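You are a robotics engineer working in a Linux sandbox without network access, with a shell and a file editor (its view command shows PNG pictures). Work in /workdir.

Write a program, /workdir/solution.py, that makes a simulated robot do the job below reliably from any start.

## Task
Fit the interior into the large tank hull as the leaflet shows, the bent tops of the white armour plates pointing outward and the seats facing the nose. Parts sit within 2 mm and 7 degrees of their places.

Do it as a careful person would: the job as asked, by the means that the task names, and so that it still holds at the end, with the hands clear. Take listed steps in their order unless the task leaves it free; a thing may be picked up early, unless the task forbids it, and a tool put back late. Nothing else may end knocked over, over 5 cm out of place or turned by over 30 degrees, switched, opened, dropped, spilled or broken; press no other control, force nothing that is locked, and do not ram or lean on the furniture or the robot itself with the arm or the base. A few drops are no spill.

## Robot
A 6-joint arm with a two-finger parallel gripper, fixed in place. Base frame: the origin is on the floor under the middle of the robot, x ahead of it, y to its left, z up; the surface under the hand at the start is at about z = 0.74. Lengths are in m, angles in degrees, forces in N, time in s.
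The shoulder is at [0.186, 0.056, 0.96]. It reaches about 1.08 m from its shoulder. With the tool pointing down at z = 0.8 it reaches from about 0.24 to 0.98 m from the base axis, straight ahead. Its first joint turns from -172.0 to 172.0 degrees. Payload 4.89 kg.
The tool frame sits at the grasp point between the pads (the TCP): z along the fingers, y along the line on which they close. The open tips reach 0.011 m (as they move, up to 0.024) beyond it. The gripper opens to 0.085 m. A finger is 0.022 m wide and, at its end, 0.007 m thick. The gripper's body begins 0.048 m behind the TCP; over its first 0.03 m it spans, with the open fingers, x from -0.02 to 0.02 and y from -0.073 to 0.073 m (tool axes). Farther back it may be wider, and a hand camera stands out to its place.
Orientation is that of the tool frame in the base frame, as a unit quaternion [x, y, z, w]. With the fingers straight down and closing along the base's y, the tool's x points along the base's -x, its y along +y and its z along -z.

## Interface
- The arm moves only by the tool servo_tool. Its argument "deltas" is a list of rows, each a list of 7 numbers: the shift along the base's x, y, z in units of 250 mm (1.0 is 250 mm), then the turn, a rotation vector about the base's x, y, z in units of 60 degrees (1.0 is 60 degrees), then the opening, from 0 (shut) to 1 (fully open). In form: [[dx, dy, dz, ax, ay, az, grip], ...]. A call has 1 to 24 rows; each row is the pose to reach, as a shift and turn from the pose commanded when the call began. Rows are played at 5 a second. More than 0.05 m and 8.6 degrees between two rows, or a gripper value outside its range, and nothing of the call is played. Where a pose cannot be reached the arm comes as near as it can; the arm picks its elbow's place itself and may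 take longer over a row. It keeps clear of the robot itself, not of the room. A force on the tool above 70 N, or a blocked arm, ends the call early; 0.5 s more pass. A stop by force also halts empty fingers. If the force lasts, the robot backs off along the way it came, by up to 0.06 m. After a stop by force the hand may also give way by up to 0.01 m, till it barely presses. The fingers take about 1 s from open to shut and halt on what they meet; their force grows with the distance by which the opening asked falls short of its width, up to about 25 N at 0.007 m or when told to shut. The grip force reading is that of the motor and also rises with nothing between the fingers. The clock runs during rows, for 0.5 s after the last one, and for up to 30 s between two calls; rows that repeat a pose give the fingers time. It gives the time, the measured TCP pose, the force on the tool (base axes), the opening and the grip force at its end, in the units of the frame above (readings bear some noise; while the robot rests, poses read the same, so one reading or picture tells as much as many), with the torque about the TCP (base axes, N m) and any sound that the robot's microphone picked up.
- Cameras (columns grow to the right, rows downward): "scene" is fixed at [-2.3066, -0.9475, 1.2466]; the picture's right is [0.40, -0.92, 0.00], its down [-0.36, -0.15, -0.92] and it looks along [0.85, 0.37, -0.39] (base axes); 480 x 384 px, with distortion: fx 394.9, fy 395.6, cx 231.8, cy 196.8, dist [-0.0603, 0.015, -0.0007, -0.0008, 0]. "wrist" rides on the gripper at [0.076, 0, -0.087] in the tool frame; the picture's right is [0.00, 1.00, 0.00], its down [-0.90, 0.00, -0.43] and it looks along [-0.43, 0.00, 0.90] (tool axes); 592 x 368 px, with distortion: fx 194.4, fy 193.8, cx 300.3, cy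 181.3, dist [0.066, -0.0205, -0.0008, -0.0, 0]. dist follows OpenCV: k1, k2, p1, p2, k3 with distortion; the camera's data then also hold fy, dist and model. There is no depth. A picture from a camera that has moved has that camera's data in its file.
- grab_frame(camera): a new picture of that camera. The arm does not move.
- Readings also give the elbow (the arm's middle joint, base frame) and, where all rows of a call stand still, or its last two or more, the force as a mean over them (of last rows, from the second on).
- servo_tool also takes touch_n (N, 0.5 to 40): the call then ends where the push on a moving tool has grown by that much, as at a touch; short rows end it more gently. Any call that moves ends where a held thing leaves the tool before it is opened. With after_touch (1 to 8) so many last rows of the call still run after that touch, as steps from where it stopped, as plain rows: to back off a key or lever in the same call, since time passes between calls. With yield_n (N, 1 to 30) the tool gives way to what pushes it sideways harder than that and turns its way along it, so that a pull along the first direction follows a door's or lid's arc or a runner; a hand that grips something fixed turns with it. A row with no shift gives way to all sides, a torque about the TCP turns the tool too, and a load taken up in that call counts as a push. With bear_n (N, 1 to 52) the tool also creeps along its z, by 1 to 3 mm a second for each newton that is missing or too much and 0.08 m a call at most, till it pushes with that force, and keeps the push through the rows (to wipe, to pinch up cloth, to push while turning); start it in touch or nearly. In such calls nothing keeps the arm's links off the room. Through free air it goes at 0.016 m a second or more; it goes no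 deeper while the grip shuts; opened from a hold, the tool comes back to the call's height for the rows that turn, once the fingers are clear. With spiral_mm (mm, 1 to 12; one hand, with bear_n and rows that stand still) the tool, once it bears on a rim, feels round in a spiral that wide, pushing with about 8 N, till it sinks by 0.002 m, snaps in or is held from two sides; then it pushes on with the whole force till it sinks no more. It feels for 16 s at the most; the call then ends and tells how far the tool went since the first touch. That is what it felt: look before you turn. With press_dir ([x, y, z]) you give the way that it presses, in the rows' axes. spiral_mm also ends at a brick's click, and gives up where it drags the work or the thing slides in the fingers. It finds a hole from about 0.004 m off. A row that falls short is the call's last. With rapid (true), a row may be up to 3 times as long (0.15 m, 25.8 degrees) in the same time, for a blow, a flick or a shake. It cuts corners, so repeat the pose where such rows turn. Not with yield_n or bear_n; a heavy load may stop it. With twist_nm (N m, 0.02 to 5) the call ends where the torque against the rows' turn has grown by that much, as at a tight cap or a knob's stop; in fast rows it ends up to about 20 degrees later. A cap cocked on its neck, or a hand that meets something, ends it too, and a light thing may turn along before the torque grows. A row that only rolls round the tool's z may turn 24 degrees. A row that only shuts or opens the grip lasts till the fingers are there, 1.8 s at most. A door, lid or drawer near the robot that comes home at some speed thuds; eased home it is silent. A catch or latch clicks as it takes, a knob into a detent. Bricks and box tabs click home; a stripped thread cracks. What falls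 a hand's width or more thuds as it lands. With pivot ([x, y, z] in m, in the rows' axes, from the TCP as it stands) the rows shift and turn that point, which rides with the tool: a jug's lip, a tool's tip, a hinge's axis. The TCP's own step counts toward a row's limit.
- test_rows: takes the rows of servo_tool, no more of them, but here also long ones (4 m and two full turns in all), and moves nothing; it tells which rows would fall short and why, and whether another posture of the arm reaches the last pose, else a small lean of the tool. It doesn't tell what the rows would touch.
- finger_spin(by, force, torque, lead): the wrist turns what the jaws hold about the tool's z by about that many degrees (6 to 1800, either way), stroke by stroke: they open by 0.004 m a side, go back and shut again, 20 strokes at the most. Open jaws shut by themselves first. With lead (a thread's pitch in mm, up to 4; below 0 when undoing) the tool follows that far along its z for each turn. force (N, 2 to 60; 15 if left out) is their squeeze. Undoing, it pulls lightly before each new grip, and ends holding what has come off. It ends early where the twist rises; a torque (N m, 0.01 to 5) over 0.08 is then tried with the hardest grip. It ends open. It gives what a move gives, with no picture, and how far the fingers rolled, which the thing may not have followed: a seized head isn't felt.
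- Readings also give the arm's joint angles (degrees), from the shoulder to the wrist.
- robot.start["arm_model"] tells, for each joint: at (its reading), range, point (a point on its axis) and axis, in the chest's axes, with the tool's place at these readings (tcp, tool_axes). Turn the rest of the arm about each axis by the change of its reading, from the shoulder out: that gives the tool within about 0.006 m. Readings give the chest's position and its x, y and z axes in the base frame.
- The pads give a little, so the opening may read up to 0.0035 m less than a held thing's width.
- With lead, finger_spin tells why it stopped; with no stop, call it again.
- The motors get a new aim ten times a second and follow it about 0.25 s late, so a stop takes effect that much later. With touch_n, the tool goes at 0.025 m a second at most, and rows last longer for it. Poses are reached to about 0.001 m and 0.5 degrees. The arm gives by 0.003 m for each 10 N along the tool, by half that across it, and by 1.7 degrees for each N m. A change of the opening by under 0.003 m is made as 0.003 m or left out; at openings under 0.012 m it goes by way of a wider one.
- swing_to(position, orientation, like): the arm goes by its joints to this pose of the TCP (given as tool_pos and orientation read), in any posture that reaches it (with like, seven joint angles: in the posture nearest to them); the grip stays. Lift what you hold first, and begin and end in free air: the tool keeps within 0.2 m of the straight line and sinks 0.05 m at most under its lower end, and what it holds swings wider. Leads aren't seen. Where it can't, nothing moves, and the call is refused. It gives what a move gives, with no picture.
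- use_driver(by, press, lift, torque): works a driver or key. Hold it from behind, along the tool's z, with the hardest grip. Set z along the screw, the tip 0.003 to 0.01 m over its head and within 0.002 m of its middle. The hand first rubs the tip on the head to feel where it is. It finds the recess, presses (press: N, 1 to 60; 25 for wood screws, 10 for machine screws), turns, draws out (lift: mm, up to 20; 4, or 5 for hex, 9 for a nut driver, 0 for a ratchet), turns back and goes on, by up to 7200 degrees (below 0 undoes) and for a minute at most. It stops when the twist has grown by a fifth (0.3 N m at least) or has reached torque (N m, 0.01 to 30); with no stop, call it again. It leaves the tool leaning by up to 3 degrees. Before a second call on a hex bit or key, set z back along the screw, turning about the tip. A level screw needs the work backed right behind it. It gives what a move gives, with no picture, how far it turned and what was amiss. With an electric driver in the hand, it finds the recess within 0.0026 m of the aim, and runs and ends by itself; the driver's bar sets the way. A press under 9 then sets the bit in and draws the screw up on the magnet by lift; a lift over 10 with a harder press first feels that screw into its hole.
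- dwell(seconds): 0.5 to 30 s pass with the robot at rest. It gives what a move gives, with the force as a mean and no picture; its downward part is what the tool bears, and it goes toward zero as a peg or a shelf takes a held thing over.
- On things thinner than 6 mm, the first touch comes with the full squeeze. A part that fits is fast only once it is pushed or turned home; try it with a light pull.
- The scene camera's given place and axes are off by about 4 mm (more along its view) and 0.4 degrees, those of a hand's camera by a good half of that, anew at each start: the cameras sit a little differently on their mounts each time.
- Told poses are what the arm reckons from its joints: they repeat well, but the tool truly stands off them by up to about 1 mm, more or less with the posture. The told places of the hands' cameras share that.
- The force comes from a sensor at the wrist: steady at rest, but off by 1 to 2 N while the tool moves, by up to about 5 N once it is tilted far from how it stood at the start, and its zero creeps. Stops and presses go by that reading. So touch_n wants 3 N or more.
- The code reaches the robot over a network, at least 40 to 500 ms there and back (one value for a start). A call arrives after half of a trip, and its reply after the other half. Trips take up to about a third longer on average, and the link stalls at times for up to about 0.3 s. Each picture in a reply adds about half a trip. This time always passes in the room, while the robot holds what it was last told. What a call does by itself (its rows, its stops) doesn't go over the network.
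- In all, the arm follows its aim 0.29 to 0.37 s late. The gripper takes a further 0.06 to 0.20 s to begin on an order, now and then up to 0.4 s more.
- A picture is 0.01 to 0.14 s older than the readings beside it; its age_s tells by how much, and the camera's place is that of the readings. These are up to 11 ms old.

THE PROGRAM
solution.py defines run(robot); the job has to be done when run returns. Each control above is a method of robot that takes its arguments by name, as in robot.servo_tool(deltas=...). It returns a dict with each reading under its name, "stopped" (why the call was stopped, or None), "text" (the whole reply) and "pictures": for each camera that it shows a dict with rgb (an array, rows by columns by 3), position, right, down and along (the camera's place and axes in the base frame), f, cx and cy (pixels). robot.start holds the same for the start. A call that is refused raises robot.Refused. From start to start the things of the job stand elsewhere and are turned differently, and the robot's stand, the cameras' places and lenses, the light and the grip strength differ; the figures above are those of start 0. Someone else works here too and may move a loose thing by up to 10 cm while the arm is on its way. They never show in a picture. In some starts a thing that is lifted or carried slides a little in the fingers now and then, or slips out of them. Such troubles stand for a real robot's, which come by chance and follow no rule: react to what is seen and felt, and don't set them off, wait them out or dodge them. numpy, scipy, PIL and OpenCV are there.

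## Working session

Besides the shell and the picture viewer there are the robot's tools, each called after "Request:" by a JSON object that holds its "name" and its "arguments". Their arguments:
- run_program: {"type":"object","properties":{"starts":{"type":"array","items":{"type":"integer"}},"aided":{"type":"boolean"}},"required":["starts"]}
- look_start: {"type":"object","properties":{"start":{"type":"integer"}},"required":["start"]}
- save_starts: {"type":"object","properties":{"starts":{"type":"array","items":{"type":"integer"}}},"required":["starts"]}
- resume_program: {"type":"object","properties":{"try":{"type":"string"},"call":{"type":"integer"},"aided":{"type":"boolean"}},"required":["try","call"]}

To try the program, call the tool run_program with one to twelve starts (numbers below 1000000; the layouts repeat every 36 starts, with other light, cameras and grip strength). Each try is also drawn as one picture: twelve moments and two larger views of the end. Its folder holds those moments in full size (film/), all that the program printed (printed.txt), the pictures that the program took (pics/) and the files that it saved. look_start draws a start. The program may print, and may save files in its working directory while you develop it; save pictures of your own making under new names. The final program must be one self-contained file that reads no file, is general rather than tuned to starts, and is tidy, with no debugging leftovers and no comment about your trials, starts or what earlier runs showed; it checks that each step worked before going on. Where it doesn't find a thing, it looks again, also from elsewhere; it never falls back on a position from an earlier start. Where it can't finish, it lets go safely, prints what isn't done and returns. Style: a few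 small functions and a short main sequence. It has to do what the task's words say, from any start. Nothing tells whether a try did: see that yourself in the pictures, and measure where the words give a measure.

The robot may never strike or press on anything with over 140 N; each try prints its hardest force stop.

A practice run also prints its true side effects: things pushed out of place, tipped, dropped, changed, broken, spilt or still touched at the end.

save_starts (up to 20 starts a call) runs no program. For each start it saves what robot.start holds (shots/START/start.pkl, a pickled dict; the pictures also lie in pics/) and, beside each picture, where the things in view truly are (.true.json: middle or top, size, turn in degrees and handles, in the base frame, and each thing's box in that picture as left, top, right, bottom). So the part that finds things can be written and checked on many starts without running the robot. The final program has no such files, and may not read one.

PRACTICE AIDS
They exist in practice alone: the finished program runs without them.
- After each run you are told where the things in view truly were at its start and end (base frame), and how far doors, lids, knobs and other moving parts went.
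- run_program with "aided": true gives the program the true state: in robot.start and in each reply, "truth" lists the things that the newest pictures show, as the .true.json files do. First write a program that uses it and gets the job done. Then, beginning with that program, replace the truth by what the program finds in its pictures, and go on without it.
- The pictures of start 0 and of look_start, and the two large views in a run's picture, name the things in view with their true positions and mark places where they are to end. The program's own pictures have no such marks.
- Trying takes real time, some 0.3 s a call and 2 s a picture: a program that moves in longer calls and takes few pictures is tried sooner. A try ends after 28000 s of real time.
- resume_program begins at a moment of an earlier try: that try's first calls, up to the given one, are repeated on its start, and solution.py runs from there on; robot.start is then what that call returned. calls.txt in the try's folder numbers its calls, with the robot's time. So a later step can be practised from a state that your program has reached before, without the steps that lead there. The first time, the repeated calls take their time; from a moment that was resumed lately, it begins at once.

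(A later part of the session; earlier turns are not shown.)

View /workdir/runs/004_start0/film.png

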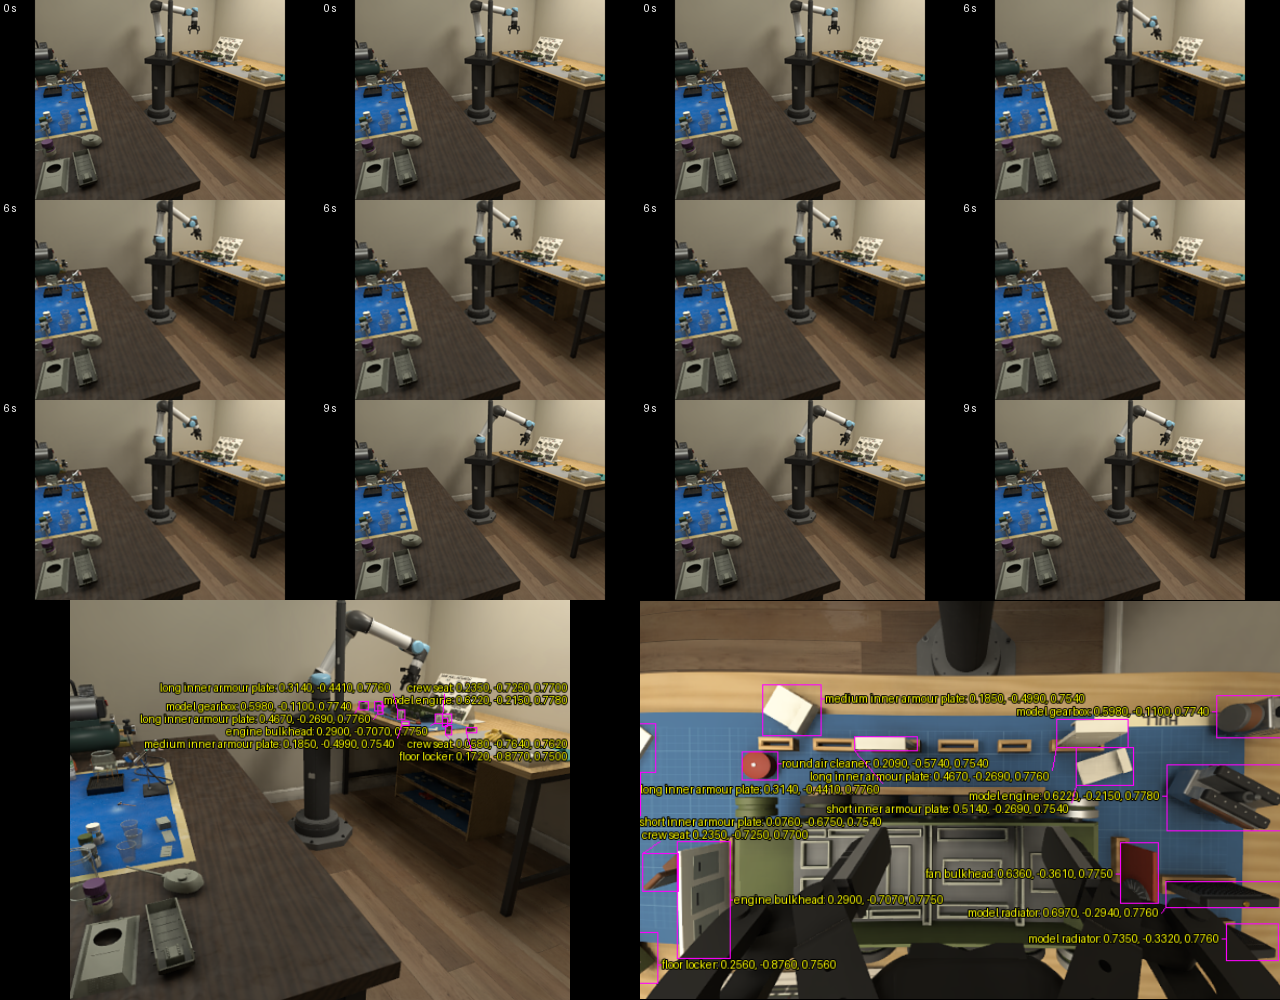

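```bash
cd /workdir; ls -R runs/004_start0; cat runs/004_start0/calls.txt; grep -v "^\[{" runs/004_start0/printed.txt | head -80
```

```text
runs/004_start0:
calls.txt
film
film.png
log.pkl
pics
printed.txt
solution.py

runs/004_start0/film:
00_0s.png
01_0s.png
02_0s.png
03_6s.png
04_6s.png
05_6s.png
06_6s.png
07_6s.png
08_6s.png
09_9s.png
10_9s.png
11_9s.png

runs/004_start0/pics:
000_scene.json
000_scene.png
000_wrist.json
000_wrist.png
002_wrist.json
002_wrist.png
004_wrist.json
004_wrist.png
006_wrist.json
006_wrist.png
009_wrist.json
009_wrist.png
011_wrist.json
011_wrist.png
1 1.7 s swing_to
2 1.8 s grab_frame
3 3.2 s swing_to
4 3.3 s grab_frame
5 4.6 s swing_to
6 4.8 s grab_frame
7 6.2 s swing_to
8 6.4 s grab_frame
9 8.4 s swing_to
10 8.5 s grab_frame
time_s: 1.7
tool_pos: [0.3182, -0.3183, 1.0504]
orientation: [0.384, 0.923, 0.0, 0.003]
force: [0.5, -0.5, 0.0]
torque: [0.05, 0.09, 0.01]
opening: 0.0851
grip_force: 0.1
joint angles: [-70.2, -13.2, 0.0, 115.3, 102.2, 89.7, -25.0]
elbow: [0.0338, 0.094, 1.374]
chest position: [-0.0, -0.0002, 0.96]
chest axes: [[1.0, 0.0, 0.0], [0.0, 1.0, 0.0], [0.0, 0.0, 1.0]]
time_s: 3.2
tool_pos: [0.3889, -0.389, 0.9998]
orientation: [0.382, 0.92, -0.031, 0.08]
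force: [-1.5, -0.3, 0.3]
torque: [0.0, -0.19, 0.06]
opening: 0.0851
grip_force: 0.1
joint angles: [-66.9, -0.9, 0.0, 115.3, 123.5, 86.2, -21.5]
elbow: [0.0642, 0.0092, 1.3851]
chest position: [-0.0, -0.0002, 0.96]
chest axes: [[1.0, 0.0, 0.0], [0.0, 1.0, 0.0], [0.0, 0.0, 1.0]]
time_s: 4.6
tool_pos: [0.4034, -0.4738, 0.9801]
orientation: [0.377, 0.91, -0.066, 0.161]
force: [-0.9, -0.6, 1.7]
torque: [0.13, -0.03, 0.05]
opening: 0.0851
grip_force: 0.1
joint angles: [-71.0, 7.6, 0.0, 113.9, 139.6, 81.3, -24.6]
elbow: [0.0849, -0.051, 1.3809]
chest position: [-0.0, -0.0003, 0.96]
chest axes: [[1.0, -0.0001, 0.0], [0.0001, 1.0, 0.0], [0.0, 0.0, 1.0]]
time_s: 6.2
tool_pos: [0.5096, -0.3675, 0.9792]
orientation: [0.377, 0.91, -0.067, 0.161]
force: [-1.0, 0.2, 1.3]
torque: [0.02, -0.07, 0.03]
opening: 0.0851
grip_force: 0.0
joint angles: [-53.9, 7.3, 0.0, 114.9, 142.1, 87.0, -8.4]
elbow: [0.0969, -0.039, 1.382]
chest position: [-0.0, -0.0002, 0.96]
chest axes: [[1.0, 0.0001, 0.0], [-0.0001, 1.0, 0.0], [0.0, 0.0, 1.0]]
time_s: 8.4
tool_pos: [0.4381, -0.4383, 0.9199]
orientation: [0.373, 0.902, 0.083, -0.201]
force: [2.6, 0.5, -1.6]
torque: [-0.01, 0.4, 0.1]
opening: 0.0851
grip_force: 0.0
joint angles: [-59.9, 30.2, 0.0, 81.9, 87.7, 96.3, -13.7]
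elbow: [0.1729, -0.181, 1.3269]
chest position: [-0.0, -0.0003, 0.96]
chest axes: [[1.0, -0.0001, 0.0], [0.0001, 1.0, 0.0], [0.0, 0.0, 1.0]]
taken
```

```bash
cd /workdir; python3 -c "
import cv2, numpy as np
ims=[cv2.imread('runs/004_start0/pics/%03d_wrist.png'%i)[::-1,::-1] for i in (2,4,6,9)]
cv2.imwrite('v/a.png',cv2.resize(np.vstack([np.hstack(ims[:2]),np.hstack(ims[2:])]),None,fx=1.5,fy=1.5,interpolation=cv2.INTER_CUBIC))
"
```

```text
(no output)
```

View /workdir/v/a.png

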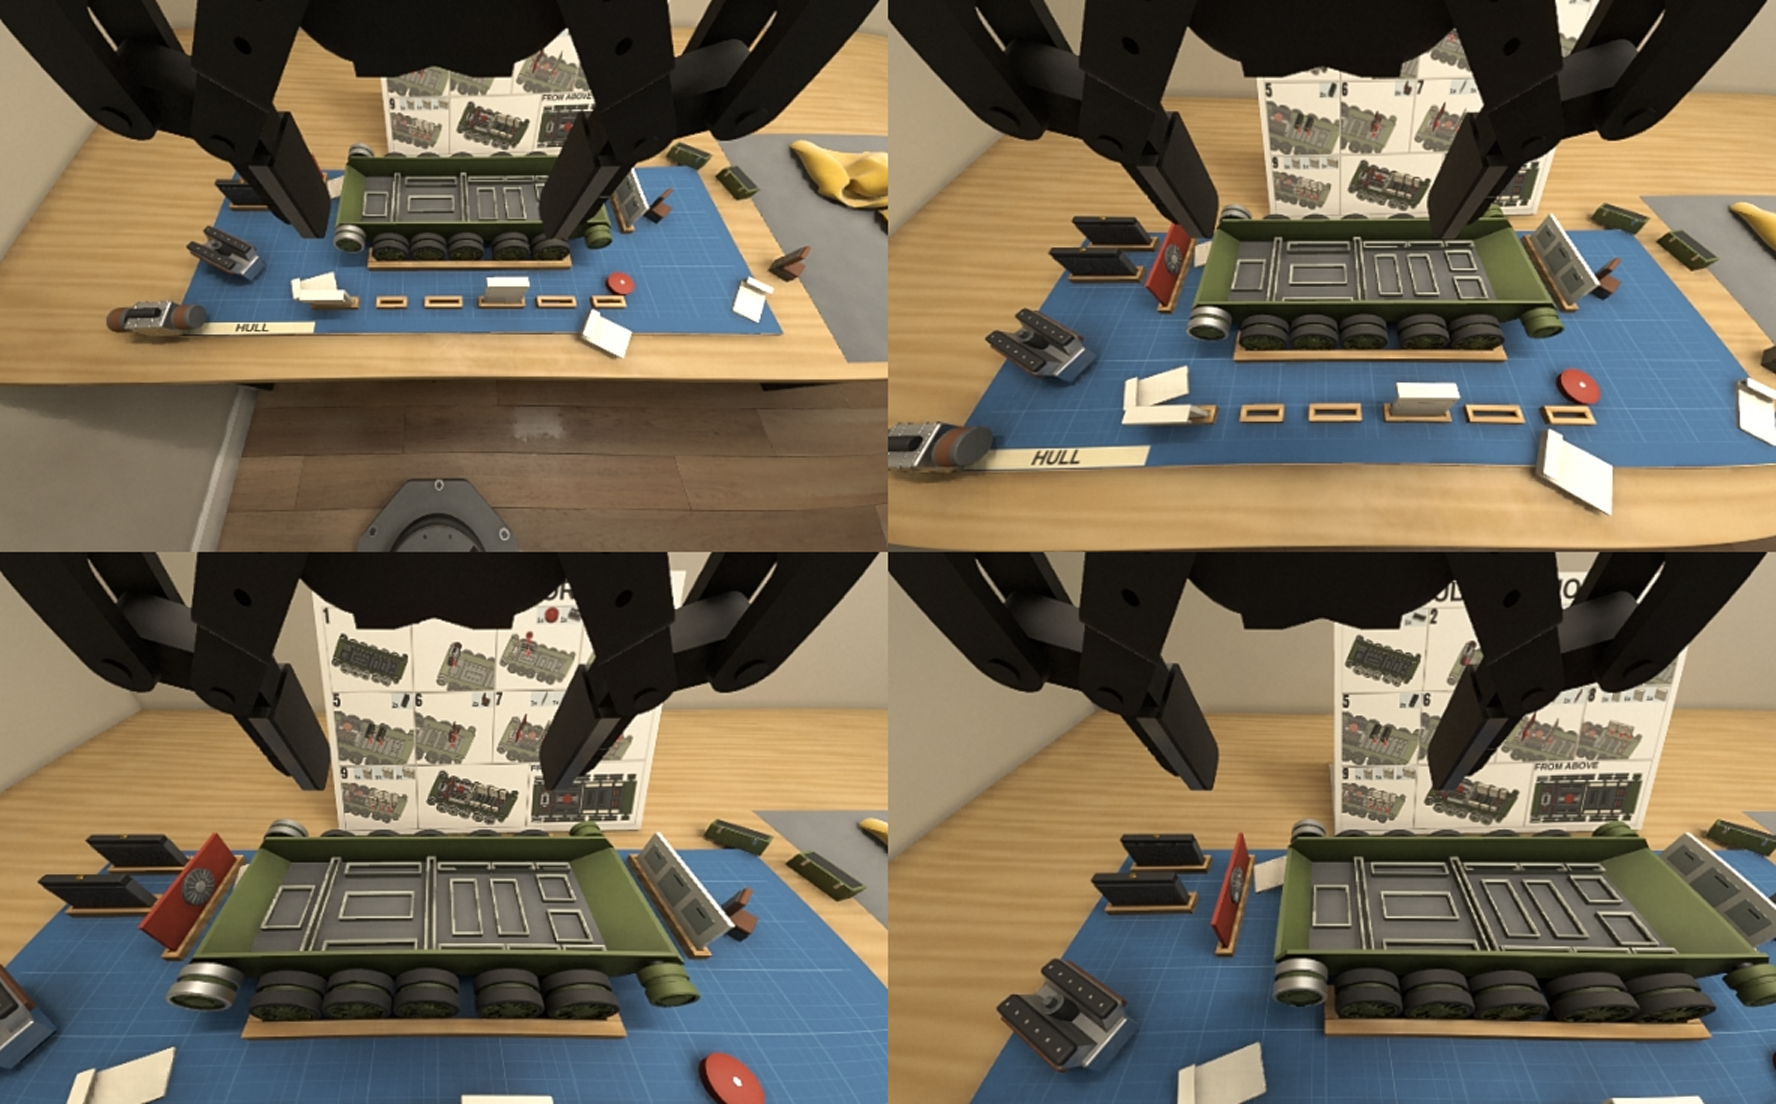

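```bash
cd /workdir; cat > util.py <<'EOF'
import json, pickle, numpy as np, cv2
from scipy.spatial.transform import Rotation as Rot
def loadpic(path):
    d=json.load(open(path[:-4]+'.json'))
    d={k:(np.array(v) if isinstance(v,list) else v) for k,v in d.items()}
    d['rgb']=cv2.imread(path)[:,:,::-1].copy()
    return d
def K(p): return np.array([[p['f'],0,p['cx']],[0,p['fy'],p['cy']],[0,0,1.]])
def Rc(p):
    M=np.array([p['right'],p['down'],p['along']],float)
    U,_,V=np.linalg.svd(M); return U@V
def proj(p,X):
    X=np.asarray(X,float); c=(X-p['position'])@Rc(p).T
    x=c[...,0]/c[...,2]; y=c[...,1]/c[...,2]; k1,k2,p1,p2,k3=p['dist']
    r2=x*x+y*y; g=1+r2*(k1+r2*(k2+r2*k3))
    xd=x*g+2*p1*x*y+p2*(r2+2*x*x); yd=y*g+p1*(r2+2*y*y)+2*p2*x*y
    return np.stack([xd*p['f']+p['cx'],yd*p['fy']+p['cy']],-1)
def ray(p,uv):
    uv=np.asarray(uv,float).reshape(-1,1,2)
    n=cv2.undistortPointsIter(uv,K(p),np.array(p['dist'],float),None,None,(3,50,1e-9)).reshape(-1,2)
    d=np.c_[n,np.ones(len(n))]@Rc(p); return d/np.linalg.norm(d,axis=1)[:,None]
def onz(p,uv,z):
    d=ray(p,uv); return p['position']+d*((z-p['position'][2])/d[:,2])[:,None]
def tri(obs):
    A=np.zeros((3,3)); b=np.zeros(3)
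    for p,uv in obs:
        d=ray(p,uv)[0]; M=np.eye(3)-np.outer(d,d); A+=M; b+=M@p['position']
    return np.linalg.solve(A,b)
def rect(p,o,ex,ey,w,h,s,interp=cv2.INTER_CUBIC):
    xs=(np.arange(int(w/s))+.5)*s; ys=(np.arange(int(h/s))+.5)*s
    X=np.asarray(o)+xs[None,:,None]*np.asarray(ex)+ys[:,None,None]*np.asarray(ey)
    uv=proj(p,X).astype(np.float32)
    c=(X-p['position'])@Rc(p).T
    uv[(c[...,2]<=0)|(np.hypot(c[...,0],c[...,1])>1.9*c[...,2])]=-10
    return cv2.remap(p['rgb'],uv[...,0],uv[...,1],interp)
def save(n,im): cv2.imwrite(n,np.ascontiguousarray(im[:,:,::-1]) if im.ndim==3 else im)
U=np.array([1,1,0])/2**.5; V=np.array([1,-1,0])/2**.5; Z=np.array([0,0,1.])
EOF
python3 -c "
from util import *
P={i:loadpic('runs/004_start0/pics/%03d_wrist.png'%i) for i in (2,4,6,9)}
def px(x,y,k): 
    x=x/1.5-(592 if k%2 else 0); y=y/1.5-(368 if k>1 else 0); return (591-x,367-y)
for a,b in [((336,828),(1337,828)),((641,828),(1641,828)),((686,571),(1688,580))]:
    X=tri([(P[6],px(*a,2)),(P[9],px(*b,3))]); print(X@U,X@V,X[2])
import json
for i in range(36):
    d=json.load(open('shots/%d/pics/000_wrist.true.json'%i))['things']
    fb=[x for x in d if x['name']=='fan bulkhead']
    eb=[x for x in d if x['name']=='engine bulkhead']
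    s=pickle.load(open('shots/%d/start.pkl'%i,'rb'))
    f=lambda x:(np.round([np.array(x[0]['centre'])@U,np.array(x[0]['centre'])@V,x[0]['centre'][2]],3).tolist(),x[0]['yaw']) if x else None
    print(i,len(d),f(fb),f(eb),np.round([np.array(s['tool_pos'])@U,np.array(s['tool_pos'])@V,s['tool_pos'][2]],2),s['chest position'][2],s['joint angles'])
"
```

```text
0.08245453321672189 0.7995125849112938 0.7651865066609268
-0.3375020576386306 0.8216490269909479 0.7426573665597815
-0.35954108183011324 1.0147534117756845 0.9956598889339154
0 16 ([0.194, 0.705, 0.775], -135.0) ([-0.295, 0.705, 0.775], -135.0) [0.02 0.48 1.06] 0.96 [-66.0, -8.6, 0.0, 109.8, 101.2, 90.0, -66.0]
1 16 ([0.095, 0.755, 0.775], -135.0) ([-0.395, 0.755, 0.775], -135.0) [-0.37  0.42  1.05] 0.96 [-106.8, 8.5, 0.0, 94.9, 103.3, 90.0, -106.7]
2 16 ([0.245, 0.655, 0.775], -135.0) ([-0.245, 0.655, 0.775], -135.0) [0.13 0.49 1.11] 0.9599 [-50.8, -7.7, 0.0, 101.3, 93.6, 90.0, -50.9]
3 15 ([0.245, 0.755, 0.775], -135.0) ([-0.245, 0.755, 0.775], -135.0) [0.4  0.48 1.01] 0.9598 [-19.6, 9.8, 0.0, 98.6, 108.5, 90.0, -19.6]
4 16 ([0.195, 0.805, 0.775], -135.0) ([-0.296, 0.805, 0.775], -135.0) [0.24 0.54 1.08] 0.9601 [-38.1, 4.0, 0.0, 95.3, 99.3, 90.1, -38.1]
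5 16 ([0.045, 0.755, 0.775], -135.0) ([-0.445, 0.755, 0.775], -135.0) [-0.22  0.39  1.09] 0.9601 [-100.8, -10.3, 0.0, 106.6, 96.4, 90.0, -100.8]
6 16 ([0.195, 0.755, 0.775], -135.0) ([-0.295, 0.754, 0.775], -135.0) [-0.25  0.54  1.1 ] 0.9599 [-88.7, 10.1, 0.0, 85.3, 95.4, 90.0, -88.7]
7 15 ([0.145, 0.754, 0.775], -135.0) ([-0.345, 0.755, 0.775], -135.0) [0.1  0.42 1.09] 0.96 [-56.7, -17.9, 0.0, 112.4, 94.5, 90.1, -56.6]
8 14 ([0.145, 0.705, 0.775], -135.0) ([-0.346, 0.705, 0.775], -135.0) [-0.61  0.48  1.03] 0.96 [-110.6, 41.4, 0.0, 48.9, 90.3, 90.0, -110.6]
9 15 ([0.195, 0.755, 0.775], -135.0) ([-0.296, 0.755, 0.775], -135.0) [0.2  0.5  1.11] 0.9599 [-42.4, -4.2, 0.0, 98.7, 94.5, 90.0, -42.4]
10 16 ([0.194, 0.705, 0.775], -135.0) ([-0.295, 0.705, 0.775], -135.0) [-0.14  0.56  1.08] 0.9599 [-78.5, 6.3, 0.0, 92.2, 98.5, 90.0, -78.5]
11 15 ([0.195, 0.755, 0.775], -135.0) ([-0.295, 0.754, 0.775], -135.0) [-0.29  0.47  1.1 ] 0.9599 [-97.0, 5.5, 0.0, 90.4, 95.9, 90.0, -97.1]
12 16 ([0.145, 0.705, 0.775], -135.0) ([-0.344, 0.705, 0.775], -135.0) [-0.16  0.58  1.04] 0.96 [-78.6, 10.8, 0.0, 93.1, 103.8, 90.0, -78.7]
13 16 ([0.194, 0.855, 0.775], -135.0) ([-0.295, 0.855, 0.775], -135.0) [-0.27  0.58  1.09] 0.96 [-87.9, 15.4, 0.0, 80.0, 95.3, 90.0, -87.9]
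14 16 ([0.245, 0.805, 0.775], -135.0) ([-0.245, 0.805, 0.775], -135.0) [-0.25  0.39  1.07] 0.9599 [-102.4, -7.2, 0.0, 107.6, 100.4, 89.9, -102.5]
15 16 ([0.145, 0.655, 0.775], -135.0) ([-0.345, 0.655, 0.775], -135.0) [-0.04  0.53  1.02] 0.96 [-70.7, 1.0, 0.0, 107.7, 108.6, 90.0, -70.7]
16 16 ([0.095, 0.705, 0.775], -135.0) ([-0.395, 0.705, 0.775], -135.0) [0.02 0.58 1.11] 0.9601 [-61.3, 4.3, 0.0, 90.2, 94.5, 90.0, -61.3]
17 16 ([0.245, 0.755, 0.775], -135.0) ([-0.245, 0.754, 0.775], -135.0) [0.26 0.51 1.02] 0.9599 [-35.5, 3.7, 0.0, 104.4, 108.1, 90.0, -35.5]
18 15 None ([-0.296, 0.805, 0.775], -135.0) [-0.41  0.39  1.1 ] 0.9599 [-111.1, 7.9, 0.0, 87.3, 95.2, 90.0, -111.1]
19 14 ([0.245, 0.705, 0.775], -135.0) ([-0.245, 0.705, 0.775], -135.0) [-0.33  0.51  1.03] 0.96 [-96.9, 13.8, 0.0, 91.1, 104.9, 90.0, -96.9]
20 16 ([0.145, 0.705, 0.775], -135.0) ([-0.344, 0.705, 0.775], -135.0) [-0.31  0.37  1.04] 0.96 [-108.6, -2.4, 0.0, 106.9, 104.5, 90.0, -108.6]
21 16 ([0.145, 0.805, 0.775], -135.0) ([-0.345, 0.805, 0.775], -135.0) [-0.02  0.58  1.04] 0.9602 [-66.5, 6.0, 0.0, 98.6, 104.6, 90.0, -66.5]
22 16 ([0.045, 0.805, 0.775], -135.0) ([-0.445, 0.805, 0.775], -135.0) [-0.26  0.43  1.09] 0.9601 [-99.0, -2.8, 0.0, 100.2, 97.4, 90.0, -99.0]
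23 16 ([0.195, 0.655, 0.775], -135.0) ([-0.295, 0.655, 0.775], -135.0) [-0.37  0.45  1.08] 0.9601 [-104.3, 10.3, 0.0, 87.5, 97.7, 90.0, -104.3]
24 16 ([0.095, 0.705, 0.775], -135.0) ([-0.395, 0.705, 0.775], -135.0) [-0.22  0.41  1.1 ] 0.96 [-98.5, -8.3, 0.0, 103.8, 95.5, 90.0, -98.5]
25 16 ([0.245, 0.705, 0.775], -135.0) ([-0.245, 0.705, 0.775], -135.0) [-0.05  0.52  1.07] 0.96 [-71.7, -2.5, 0.0, 103.7, 101.1, 90.0, -71.8]
26 14 ([0.195, 0.805, 0.775], -135.0) ([-0.296, 0.805, 0.775], -135.0) [0.24 0.48 1.07] 0.96 [-36.3, -3.4, 0.0, 103.4, 100.0, 90.0, -36.3]
27 16 ([0.145, 0.805, 0.775], -135.0) ([-0.345, 0.805, 0.775], -135.0) [-0.05  0.62  1.11] 0.9601 [-67.7, 10.9, 0.0, 83.3, 94.3, 90.0, -67.6]
28 16 ([0.194, 0.705, 0.775], -135.0) ([-0.295, 0.705, 0.775], -135.0) [-0.12  0.58  1.03] 0.9599 [-75.1, 9.3, 0.0, 96.2, 105.5, 90.0, -75.0]
29 11 ([0.095, 0.755, 0.775], -135.0) ([-0.395, 0.755, 0.775], -135.0) [0.12 0.42 1.05] 0.96 [-53.8, -16.7, 0.0, 117.8, 101.1, 90.0, -53.7]
30 16 ([0.195, 0.805, 0.775], -135.0) ([-0.295, 0.805, 0.775], -135.0) [0.05 0.48 1.1 ] 0.96 [-62.3, -9.6, 0.0, 105.7, 96.1, 90.0, -62.3]
31 16 ([0.245, 0.755, 0.775], -135.0) ([-0.245, 0.755, 0.775], -135.0) [-0.01  0.53  1.03] 0.9599 [-67.0, -0.5, 0.0, 107.7, 107.2, 90.0, -67.0]
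32 16 ([0.195, 0.755, 0.775], -135.0) ([-0.295, 0.754, 0.775], -135.0) [0.   0.57 1.04] 0.9601 [-64.0, 4.7, 0.0, 99.8, 104.5, 90.0, -64.0]
33 16 ([0.145, 0.705, 0.775], -135.0) ([-0.344, 0.705, 0.775], -135.0) [-0.23  0.5   1.03] 0.9601 [-90.0, 5.5, 0.0, 100.5, 106.0, 90.0, -89.9]
34 13 ([0.045, 0.805, 0.775], -135.0) ([-0.445, 0.805, 0.775], -135.0) [0.13 0.5  1.06] 0.96 [-50.5, -4.8, 0.0, 106.2, 101.4, 90.0, -50.5]
35 16 ([0.195, 0.805, 0.775], -135.0) ([-0.296, 0.805, 0.775], -135.0) [0.29 0.55 1.06] 0.96 [-32.9, 9.3, 0.0, 92.3, 101.6, 90.0, -32.8]
```

```bash
cd /workdir; cat > solution.py <<'EOF'
import pickle
import numpy as np
from scipy.spatial.transform import Rotation as Rot

def run(robot):
    def look(yaw,tilt):
        return Rot.from_euler('z',yaw,degrees=True)*Rot.from_euler('y',-tilt,degrees=True)*Rot.from_quat([0,1,0,0])
    u=np.array([1,1,0])/2**.5; v=np.array([1,-1,0])/2**.5; z=np.array([0,0,1.])
    up=0.62*v+0.785*z; n=-0.785*v+0.62*z
    o=0.81*v+0.745*z
    def go(p,R):
        try:
            r=robot.swing_to(position=p.tolist(),orientation=R.as_quat().tolist())
        except robot.Refused as e:
            print('refused',e); return
        print(r['tool_pos'],r['joint angles'],r['stopped'])
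        return r
    R=look(135,-45)
    go(0.6*v+1.1*z-0.1*u,look(135,0))
    go(0.7*v+1.05*z-0.1*u,R)
    for h,d in ((0.27,0.03),(0.17,0.03),(0.10,0.045)):
        for a in ((0.03,-0.075,-0.18,-0.285) if h!=0.17 else (-0.285,-0.18,-0.075,0.03)):
            p=o+a*u+(h-0.06)*up+d*n
            if h==0.10:
                R=look(135,-25); p=o+a*u+0.035*up+0.06*n+0.02*z
                R=look(135,-15); p=a*u+0.795*v+0.845*z
            go(p,R); robot.grab_frame(camera='wrist')
    go(p+0.1*z-0.05*v,R)
EOF
python3 -c "
import json,collections
from util import *
D=collections.defaultdict(list)
for i in range(36):
    d=json.load(open('shots/%d/pics/000_wrist.true.json'%i))['things']
    eb=np.array([x for x in d if x['name']=='engine bulkhead'][0]['centre'])
    for x in d:
        c=np.array(x['centre'])-eb
        D[x['name']].append((x['tilt'],i,round(float(-(c@U)+0.245)*1000),round(float(c@V+0.025)*1000),round(x['foot_top_z'][1]*1000)-740))
for k,v in D.items():
    if 'bulk' in k or 'radi' in k or 'long' in k: print(k,len(v),set((a[0],a[2]//10,a[3]//10) for a in v));continue
    print(k,len(v)); print('  ',' '.join('%d:s%d(%d,%d,%d)'%a for a in sorted(v)))
"
```

```text
Traceback (most recent call last):
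  File "<string>", line 10, in <module>
    D[x['name']].append((x['tilt'],i,round(float(-(c@U)+0.245)*1000),round(float(c@V+0.025)*1000),round(x['foot_top_z'][1]*1000)-740))
                         ~^^^^^^^^
KeyError: 'tilt'
```

Request:
{"name": "run_program", "arguments": {"starts": [0]}}

```text
start 0: the program ran to its end; ended at 30 s after 27 calls; force stops 0; side effects: none; picture: runs/005_start0/film.png
truly, at the start (base frame, m): model gearbox middle [0.598, -0.11, 0.774], turned 137.0 degrees; model engine middle [0.622, -0.215, 0.778], turned 18.0 degrees; round air cleaner middle [0.209, -0.574, 0.754], turned -161.0 degrees; fan bulkhead middle [0.636, -0.361, 0.775], turned -135.0 degrees; engine bulkhead middle [0.29, -0.707, 0.775], turned -135.0 degrees; model radiator middle [0.697, -0.294, 0.776], turned -135.0 degrees; floor locker middle [0.256, -0.876, 0.756], turned 82.0 degrees; crew seat middle [0.058, -0.764, 0.762], turned 178.0 degrees; long inner armour plate middle [0.467, -0.269, 0.776], turned 45.0 degrees; medium inner armour plate middle [0.185, -0.499, 0.754], turned 104.0 degrees; short inner armour plate middle [0.514, -0.269, 0.754], turned 153.0 degrees; model radiator middle [0.735, -0.332, 0.776], turned -135.0 degrees; floor locker middle [0.172, -0.877, 0.75], turned 58.0 degrees; crew seat middle [0.235, -0.725, 0.77], turned 176.0 degrees; long inner armour plate middle [0.314, -0.441, 0.776], turned -135.0 degrees; medium inner armour plate middle [0.633, -0.413, 0.751], turned 148.0 degrees
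truly, at the end (base frame, m): model gearbox middle [0.598, -0.11, 0.774], turned 137.0 degrees; model engine middle [0.622, -0.215, 0.778], turned 18.0 degrees; round air cleaner middle [0.209, -0.574, 0.754], turned -161.0 degrees; engine bulkhead middle [0.29, -0.707, 0.775], turned -135.0 degrees; floor locker middle [0.256, -0.876, 0.756], turned 82.0 degrees; crew seat middle [0.058, -0.764, 0.762], turned 178.0 degrees; long inner armour plate middle [0.467, -0.269, 0.776], turned 45.0 degrees; medium inner armour plate middle [0.185, -0.499, 0.754], turned 104.0 degrees; short inner armour plate middle [0.514, -0.269, 0.754], turned 153.0 degrees; floor locker middle [0.172, -0.877, 0.75], turned 58.0 degrees; crew seat middle [0.235, -0.725, 0.77], turned 176.0 degrees; long inner armour plate middle [0.314, -0.441, 0.776], turned -135.0 degrees; medium inner armour plate middle [0.633, -0.413, 0.751], turned 148.0 degrees; short inner armour plate middle [0.076, -0.675, 0.754], turned 9.0 degrees; hull leaflet middle [0.57, -0.74, 0.873], turned -135.0 degrees; large tank hull middle [0.445, -0.516, 0.783], turned -135.0 degrees
[0.3531, -0.4951, 1.0997] [-72.9, 9.3, 0.0, 86.2, 95.6, 89.9, 151.9] None
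[0.4244, -0.5653, 1.05] [-76.6, 11.9, 0.0, 112.1, 164.4, 68.1, 156.5] None
[0.6695, -0.6269, 0.9281] [-57.0, 45.2, 0.0, 80.7, 170.0, 81.6, 171.3] None
[0.5959, -0.7008, 0.9285] [-65.3, 46.0, 0.0, 78.8, 167.8, 75.6, 165.2] None
[0.5214, -0.7754, 0.9297] [-73.0, 48.4, 0.0, 73.5, 163.2, 70.5, 159.3] None
[0.447, -0.8493, 0.9285] [-79.9, 52.8, 0.0, 64.5, 156.5, 66.0, 153.6] None
[0.4034, -0.8056, 0.8499] [-82.8, 52.3, 0.0, 79.5, 170.3, 64.3, 151.3] None
[0.4778, -0.7312, 0.8502] [-75.5, 48.8, 0.0, 87.7, 177.2, 69.0, 157.3] None
[0.5523, -0.6567, 0.8497] [-67.2, 46.8, 0.0, 92.7, 182.2, 74.5, 163.9] None
[0.6262, -0.5828, 0.8505] [-58.1, 46.1, 0.0, 94.4, 184.8, 80.8, 170.6] None
[0.5833, -0.5408, 0.8451] [-57.2, 39.0, 0.0, 88.1, 141.7, 86.9, 168.2] None
[0.5093, -0.6154, 0.8448] [-65.7, 40.1, 0.0, 86.0, 140.0, 84.7, 160.0] None
[0.4357, -0.6892, 0.8452] [-73.4, 42.7, 0.0, 80.7, 136.6, 82.9, 152.4] None
[0.3612, -0.7635, 0.8455] [-80.4, 47.2, 0.0, 71.8, 131.2, 81.4, 145.6] None
[0.3251, -0.7279, 0.9456] [-82.8, 35.3, 0.0, 77.0, 124.1, 80.9, 143.1] None
```

```bash
cd /workdir; ls runs/005_start0/pics | tr '\n' ' '; cat > leaf.py <<'EOF'
from util import *
import glob
fs=sorted(glob.glob('runs/005_start0/pics/*_wrist.png'))[1:]
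ims=[cv2.imread(f) for f in fs]
cv2.imwrite('v/a.png',np.vstack([np.hstack(ims[i:i+3]) for i in range(0,12,3)]))
EOF
python3 leaf.py
```

```text
000_scene.json 000_scene.png 000_wrist.json 000_wrist.png 005_wrist.json 005_wrist.png 008_wrist.json 008_wrist.png 010_wrist.json 010_wrist.png 012_wrist.json 012_wrist.png 015_wrist.json 015_wrist.png 017_wrist.json 017_wrist.png 019_wrist.json 019_wrist.png 021_wrist.json 021_wrist.png 024_wrist.json 024_wrist.png 026_wrist.json 026_wrist.png 028_wrist.json 028_wrist.png 030_wrist.json 030_wrist.png 
```

View /workdir/v/a.png

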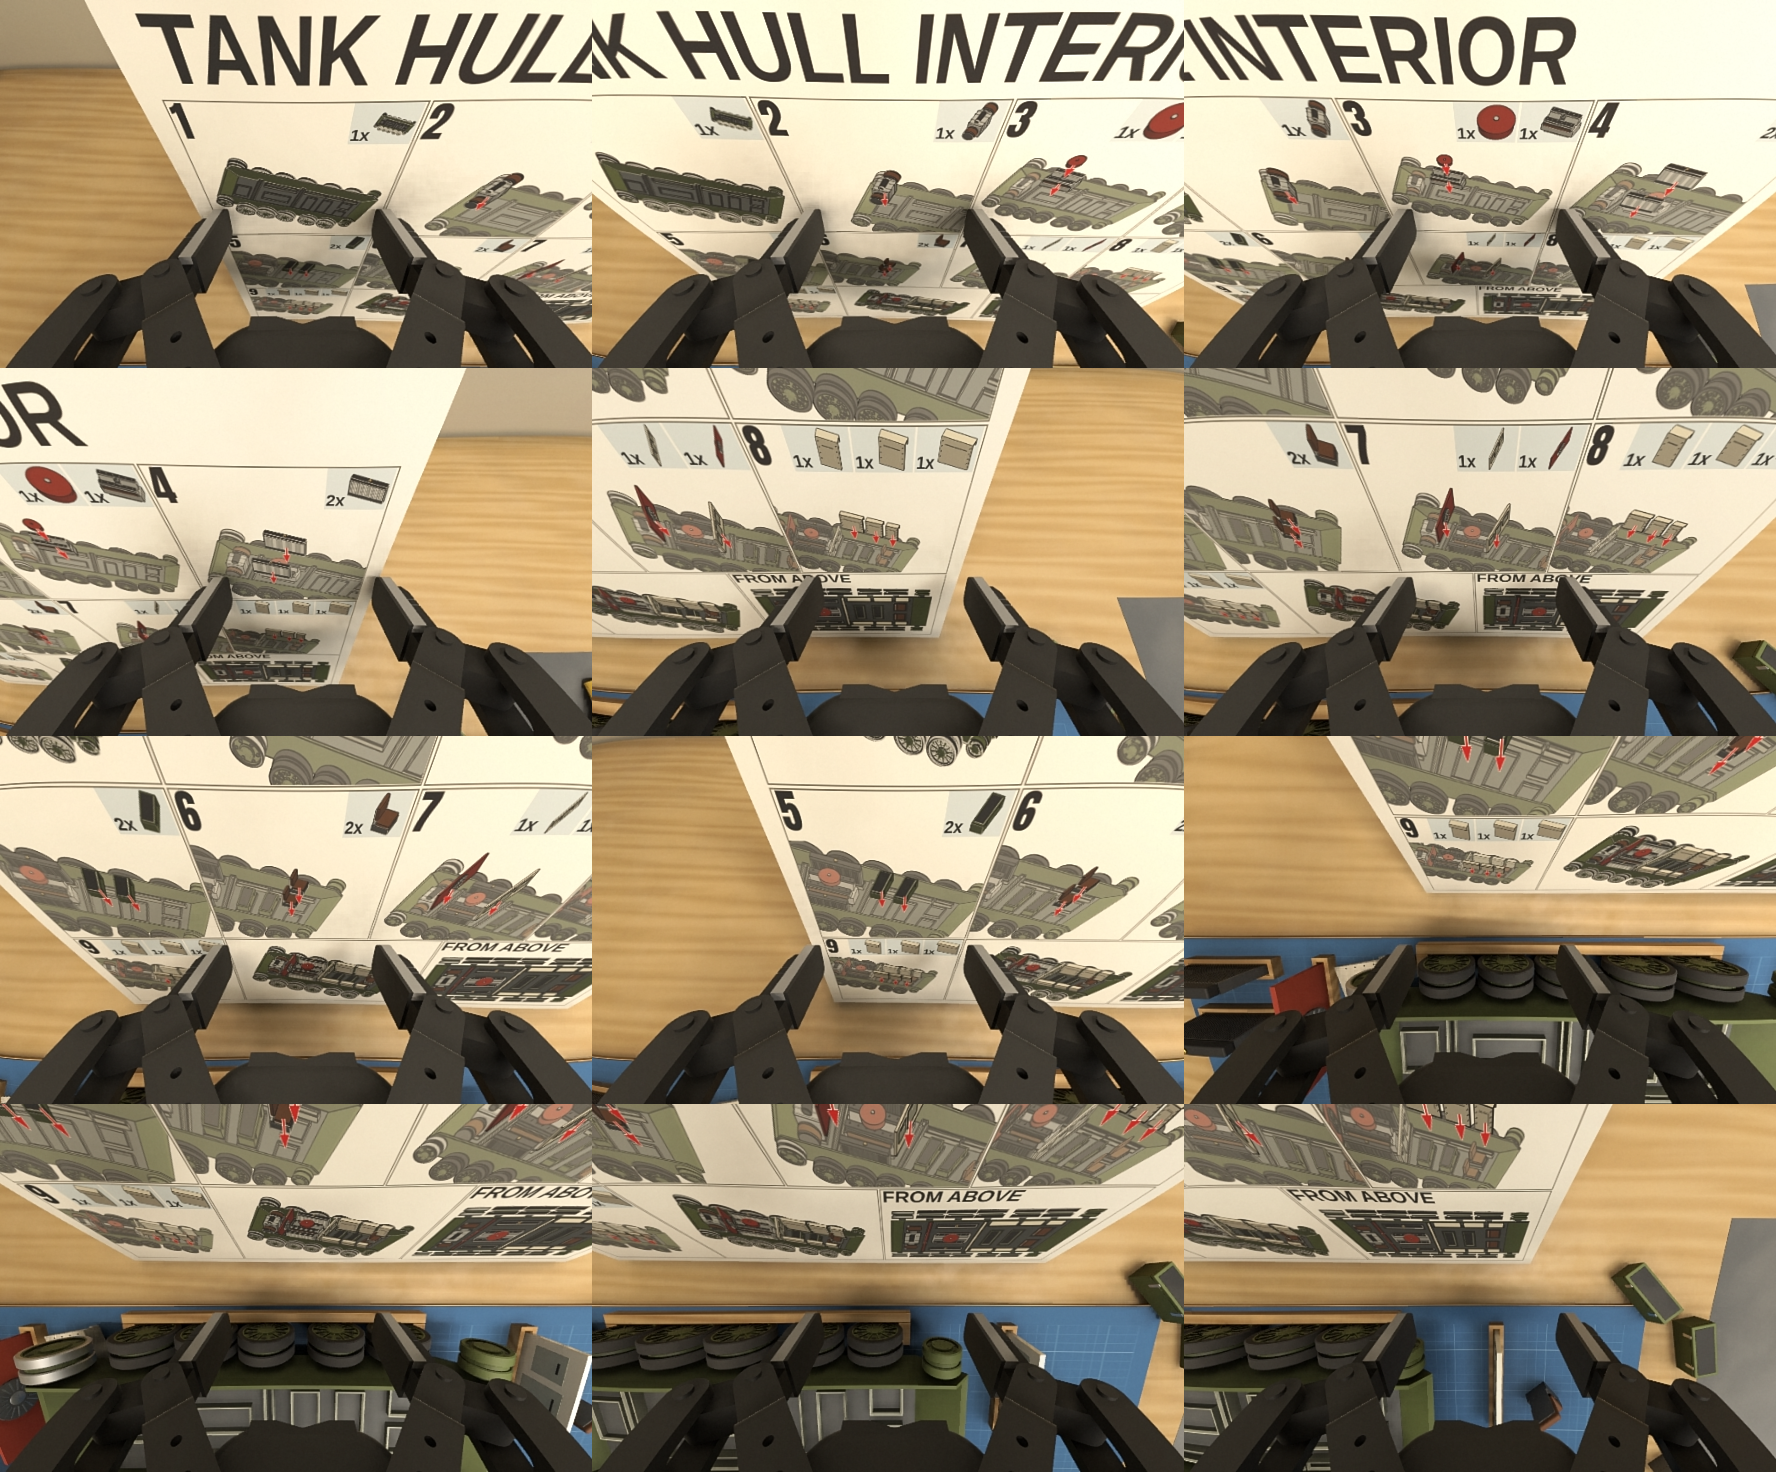

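```bash
cd /workdir; cat > leaf.py <<'EOF'
from util import *
import glob
fs=sorted(glob.glob('runs/005_start0/pics/*_wrist.png'))[1:]
P=[loadpic(f) for f in fs]
sift=cv2.SIFT_create()
pts=[]
for i in range(11):
    a,b=P[i],P[i+1]
    ka,da=sift.detectAndCompute(cv2.cvtColor(a['rgb'],7)[:200],None); kb,db=sift.detectAndCompute(cv2.cvtColor(b['rgb'],7)[:200],None)
    for m,n in cv2.BFMatcher().knnMatch(da,db,k=2):
        if m.distance<0.75*n.distance:
            X=tri([(a,ka[m.queryIdx].pt),(b,kb[m.trainIdx].pt)])
            if np.linalg.norm(proj(a,X)-ka[m.queryIdx].pt)<1 and X[2]>0.76: pts.append([X@U,X@V,X[2]])
pts=np.array(pts); 
keep=np.abs((pts[:,1]-0.81)*0.785-(pts[:,2]-0.745)*0.62)<0.03
for it in range(5):
    c=np.polyfit(pts[keep,2],pts[keep,1],1); r=pts[:,1]-np.polyval(c,pts[:,2]); keep=np.abs(r)<max(0.002,0.02/2**it)
print(c,keep.sum(),r[keep].std())
up=(V*c[0]+Z); up/=np.linalg.norm(up)
o=V*np.polyval(c,0.74)+Z*0.74
def pan(i,u0,h0,w,h,s=0.0002): return rect(P[i],o+U*u0+up*h0,-U,-up,w,h,s)
a=np.hstack([pan(1,-0.015,0.29,0.11,0.1),pan(2,-0.12,0.29,0.11,0.1),pan(3,-0.22,0.29,0.11,0.1)])
b=np.hstack([pan(6,-0.015,0.19,0.11,0.1),pan(5,-0.12,0.19,0.11,0.1),pan(4,-0.22,0.19,0.11,0.1)])
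c_=np.hstack([pan(8,0.09,0.1,0.11,0.1),pan(9,-0.035,0.1,0.11,0.1),pan(10,-0.19,0.1,0.11,0.1)])
save('v/a.png',np.vstack([a,b,c_]))
print(o@V,up@V,up[2])
EOF
python3 leaf.py
```

```text
[0.5706788  0.40475765] 39 0.0008802910819801142
0.827059964963072 0.49564795867260114 0.8685235178529614
```

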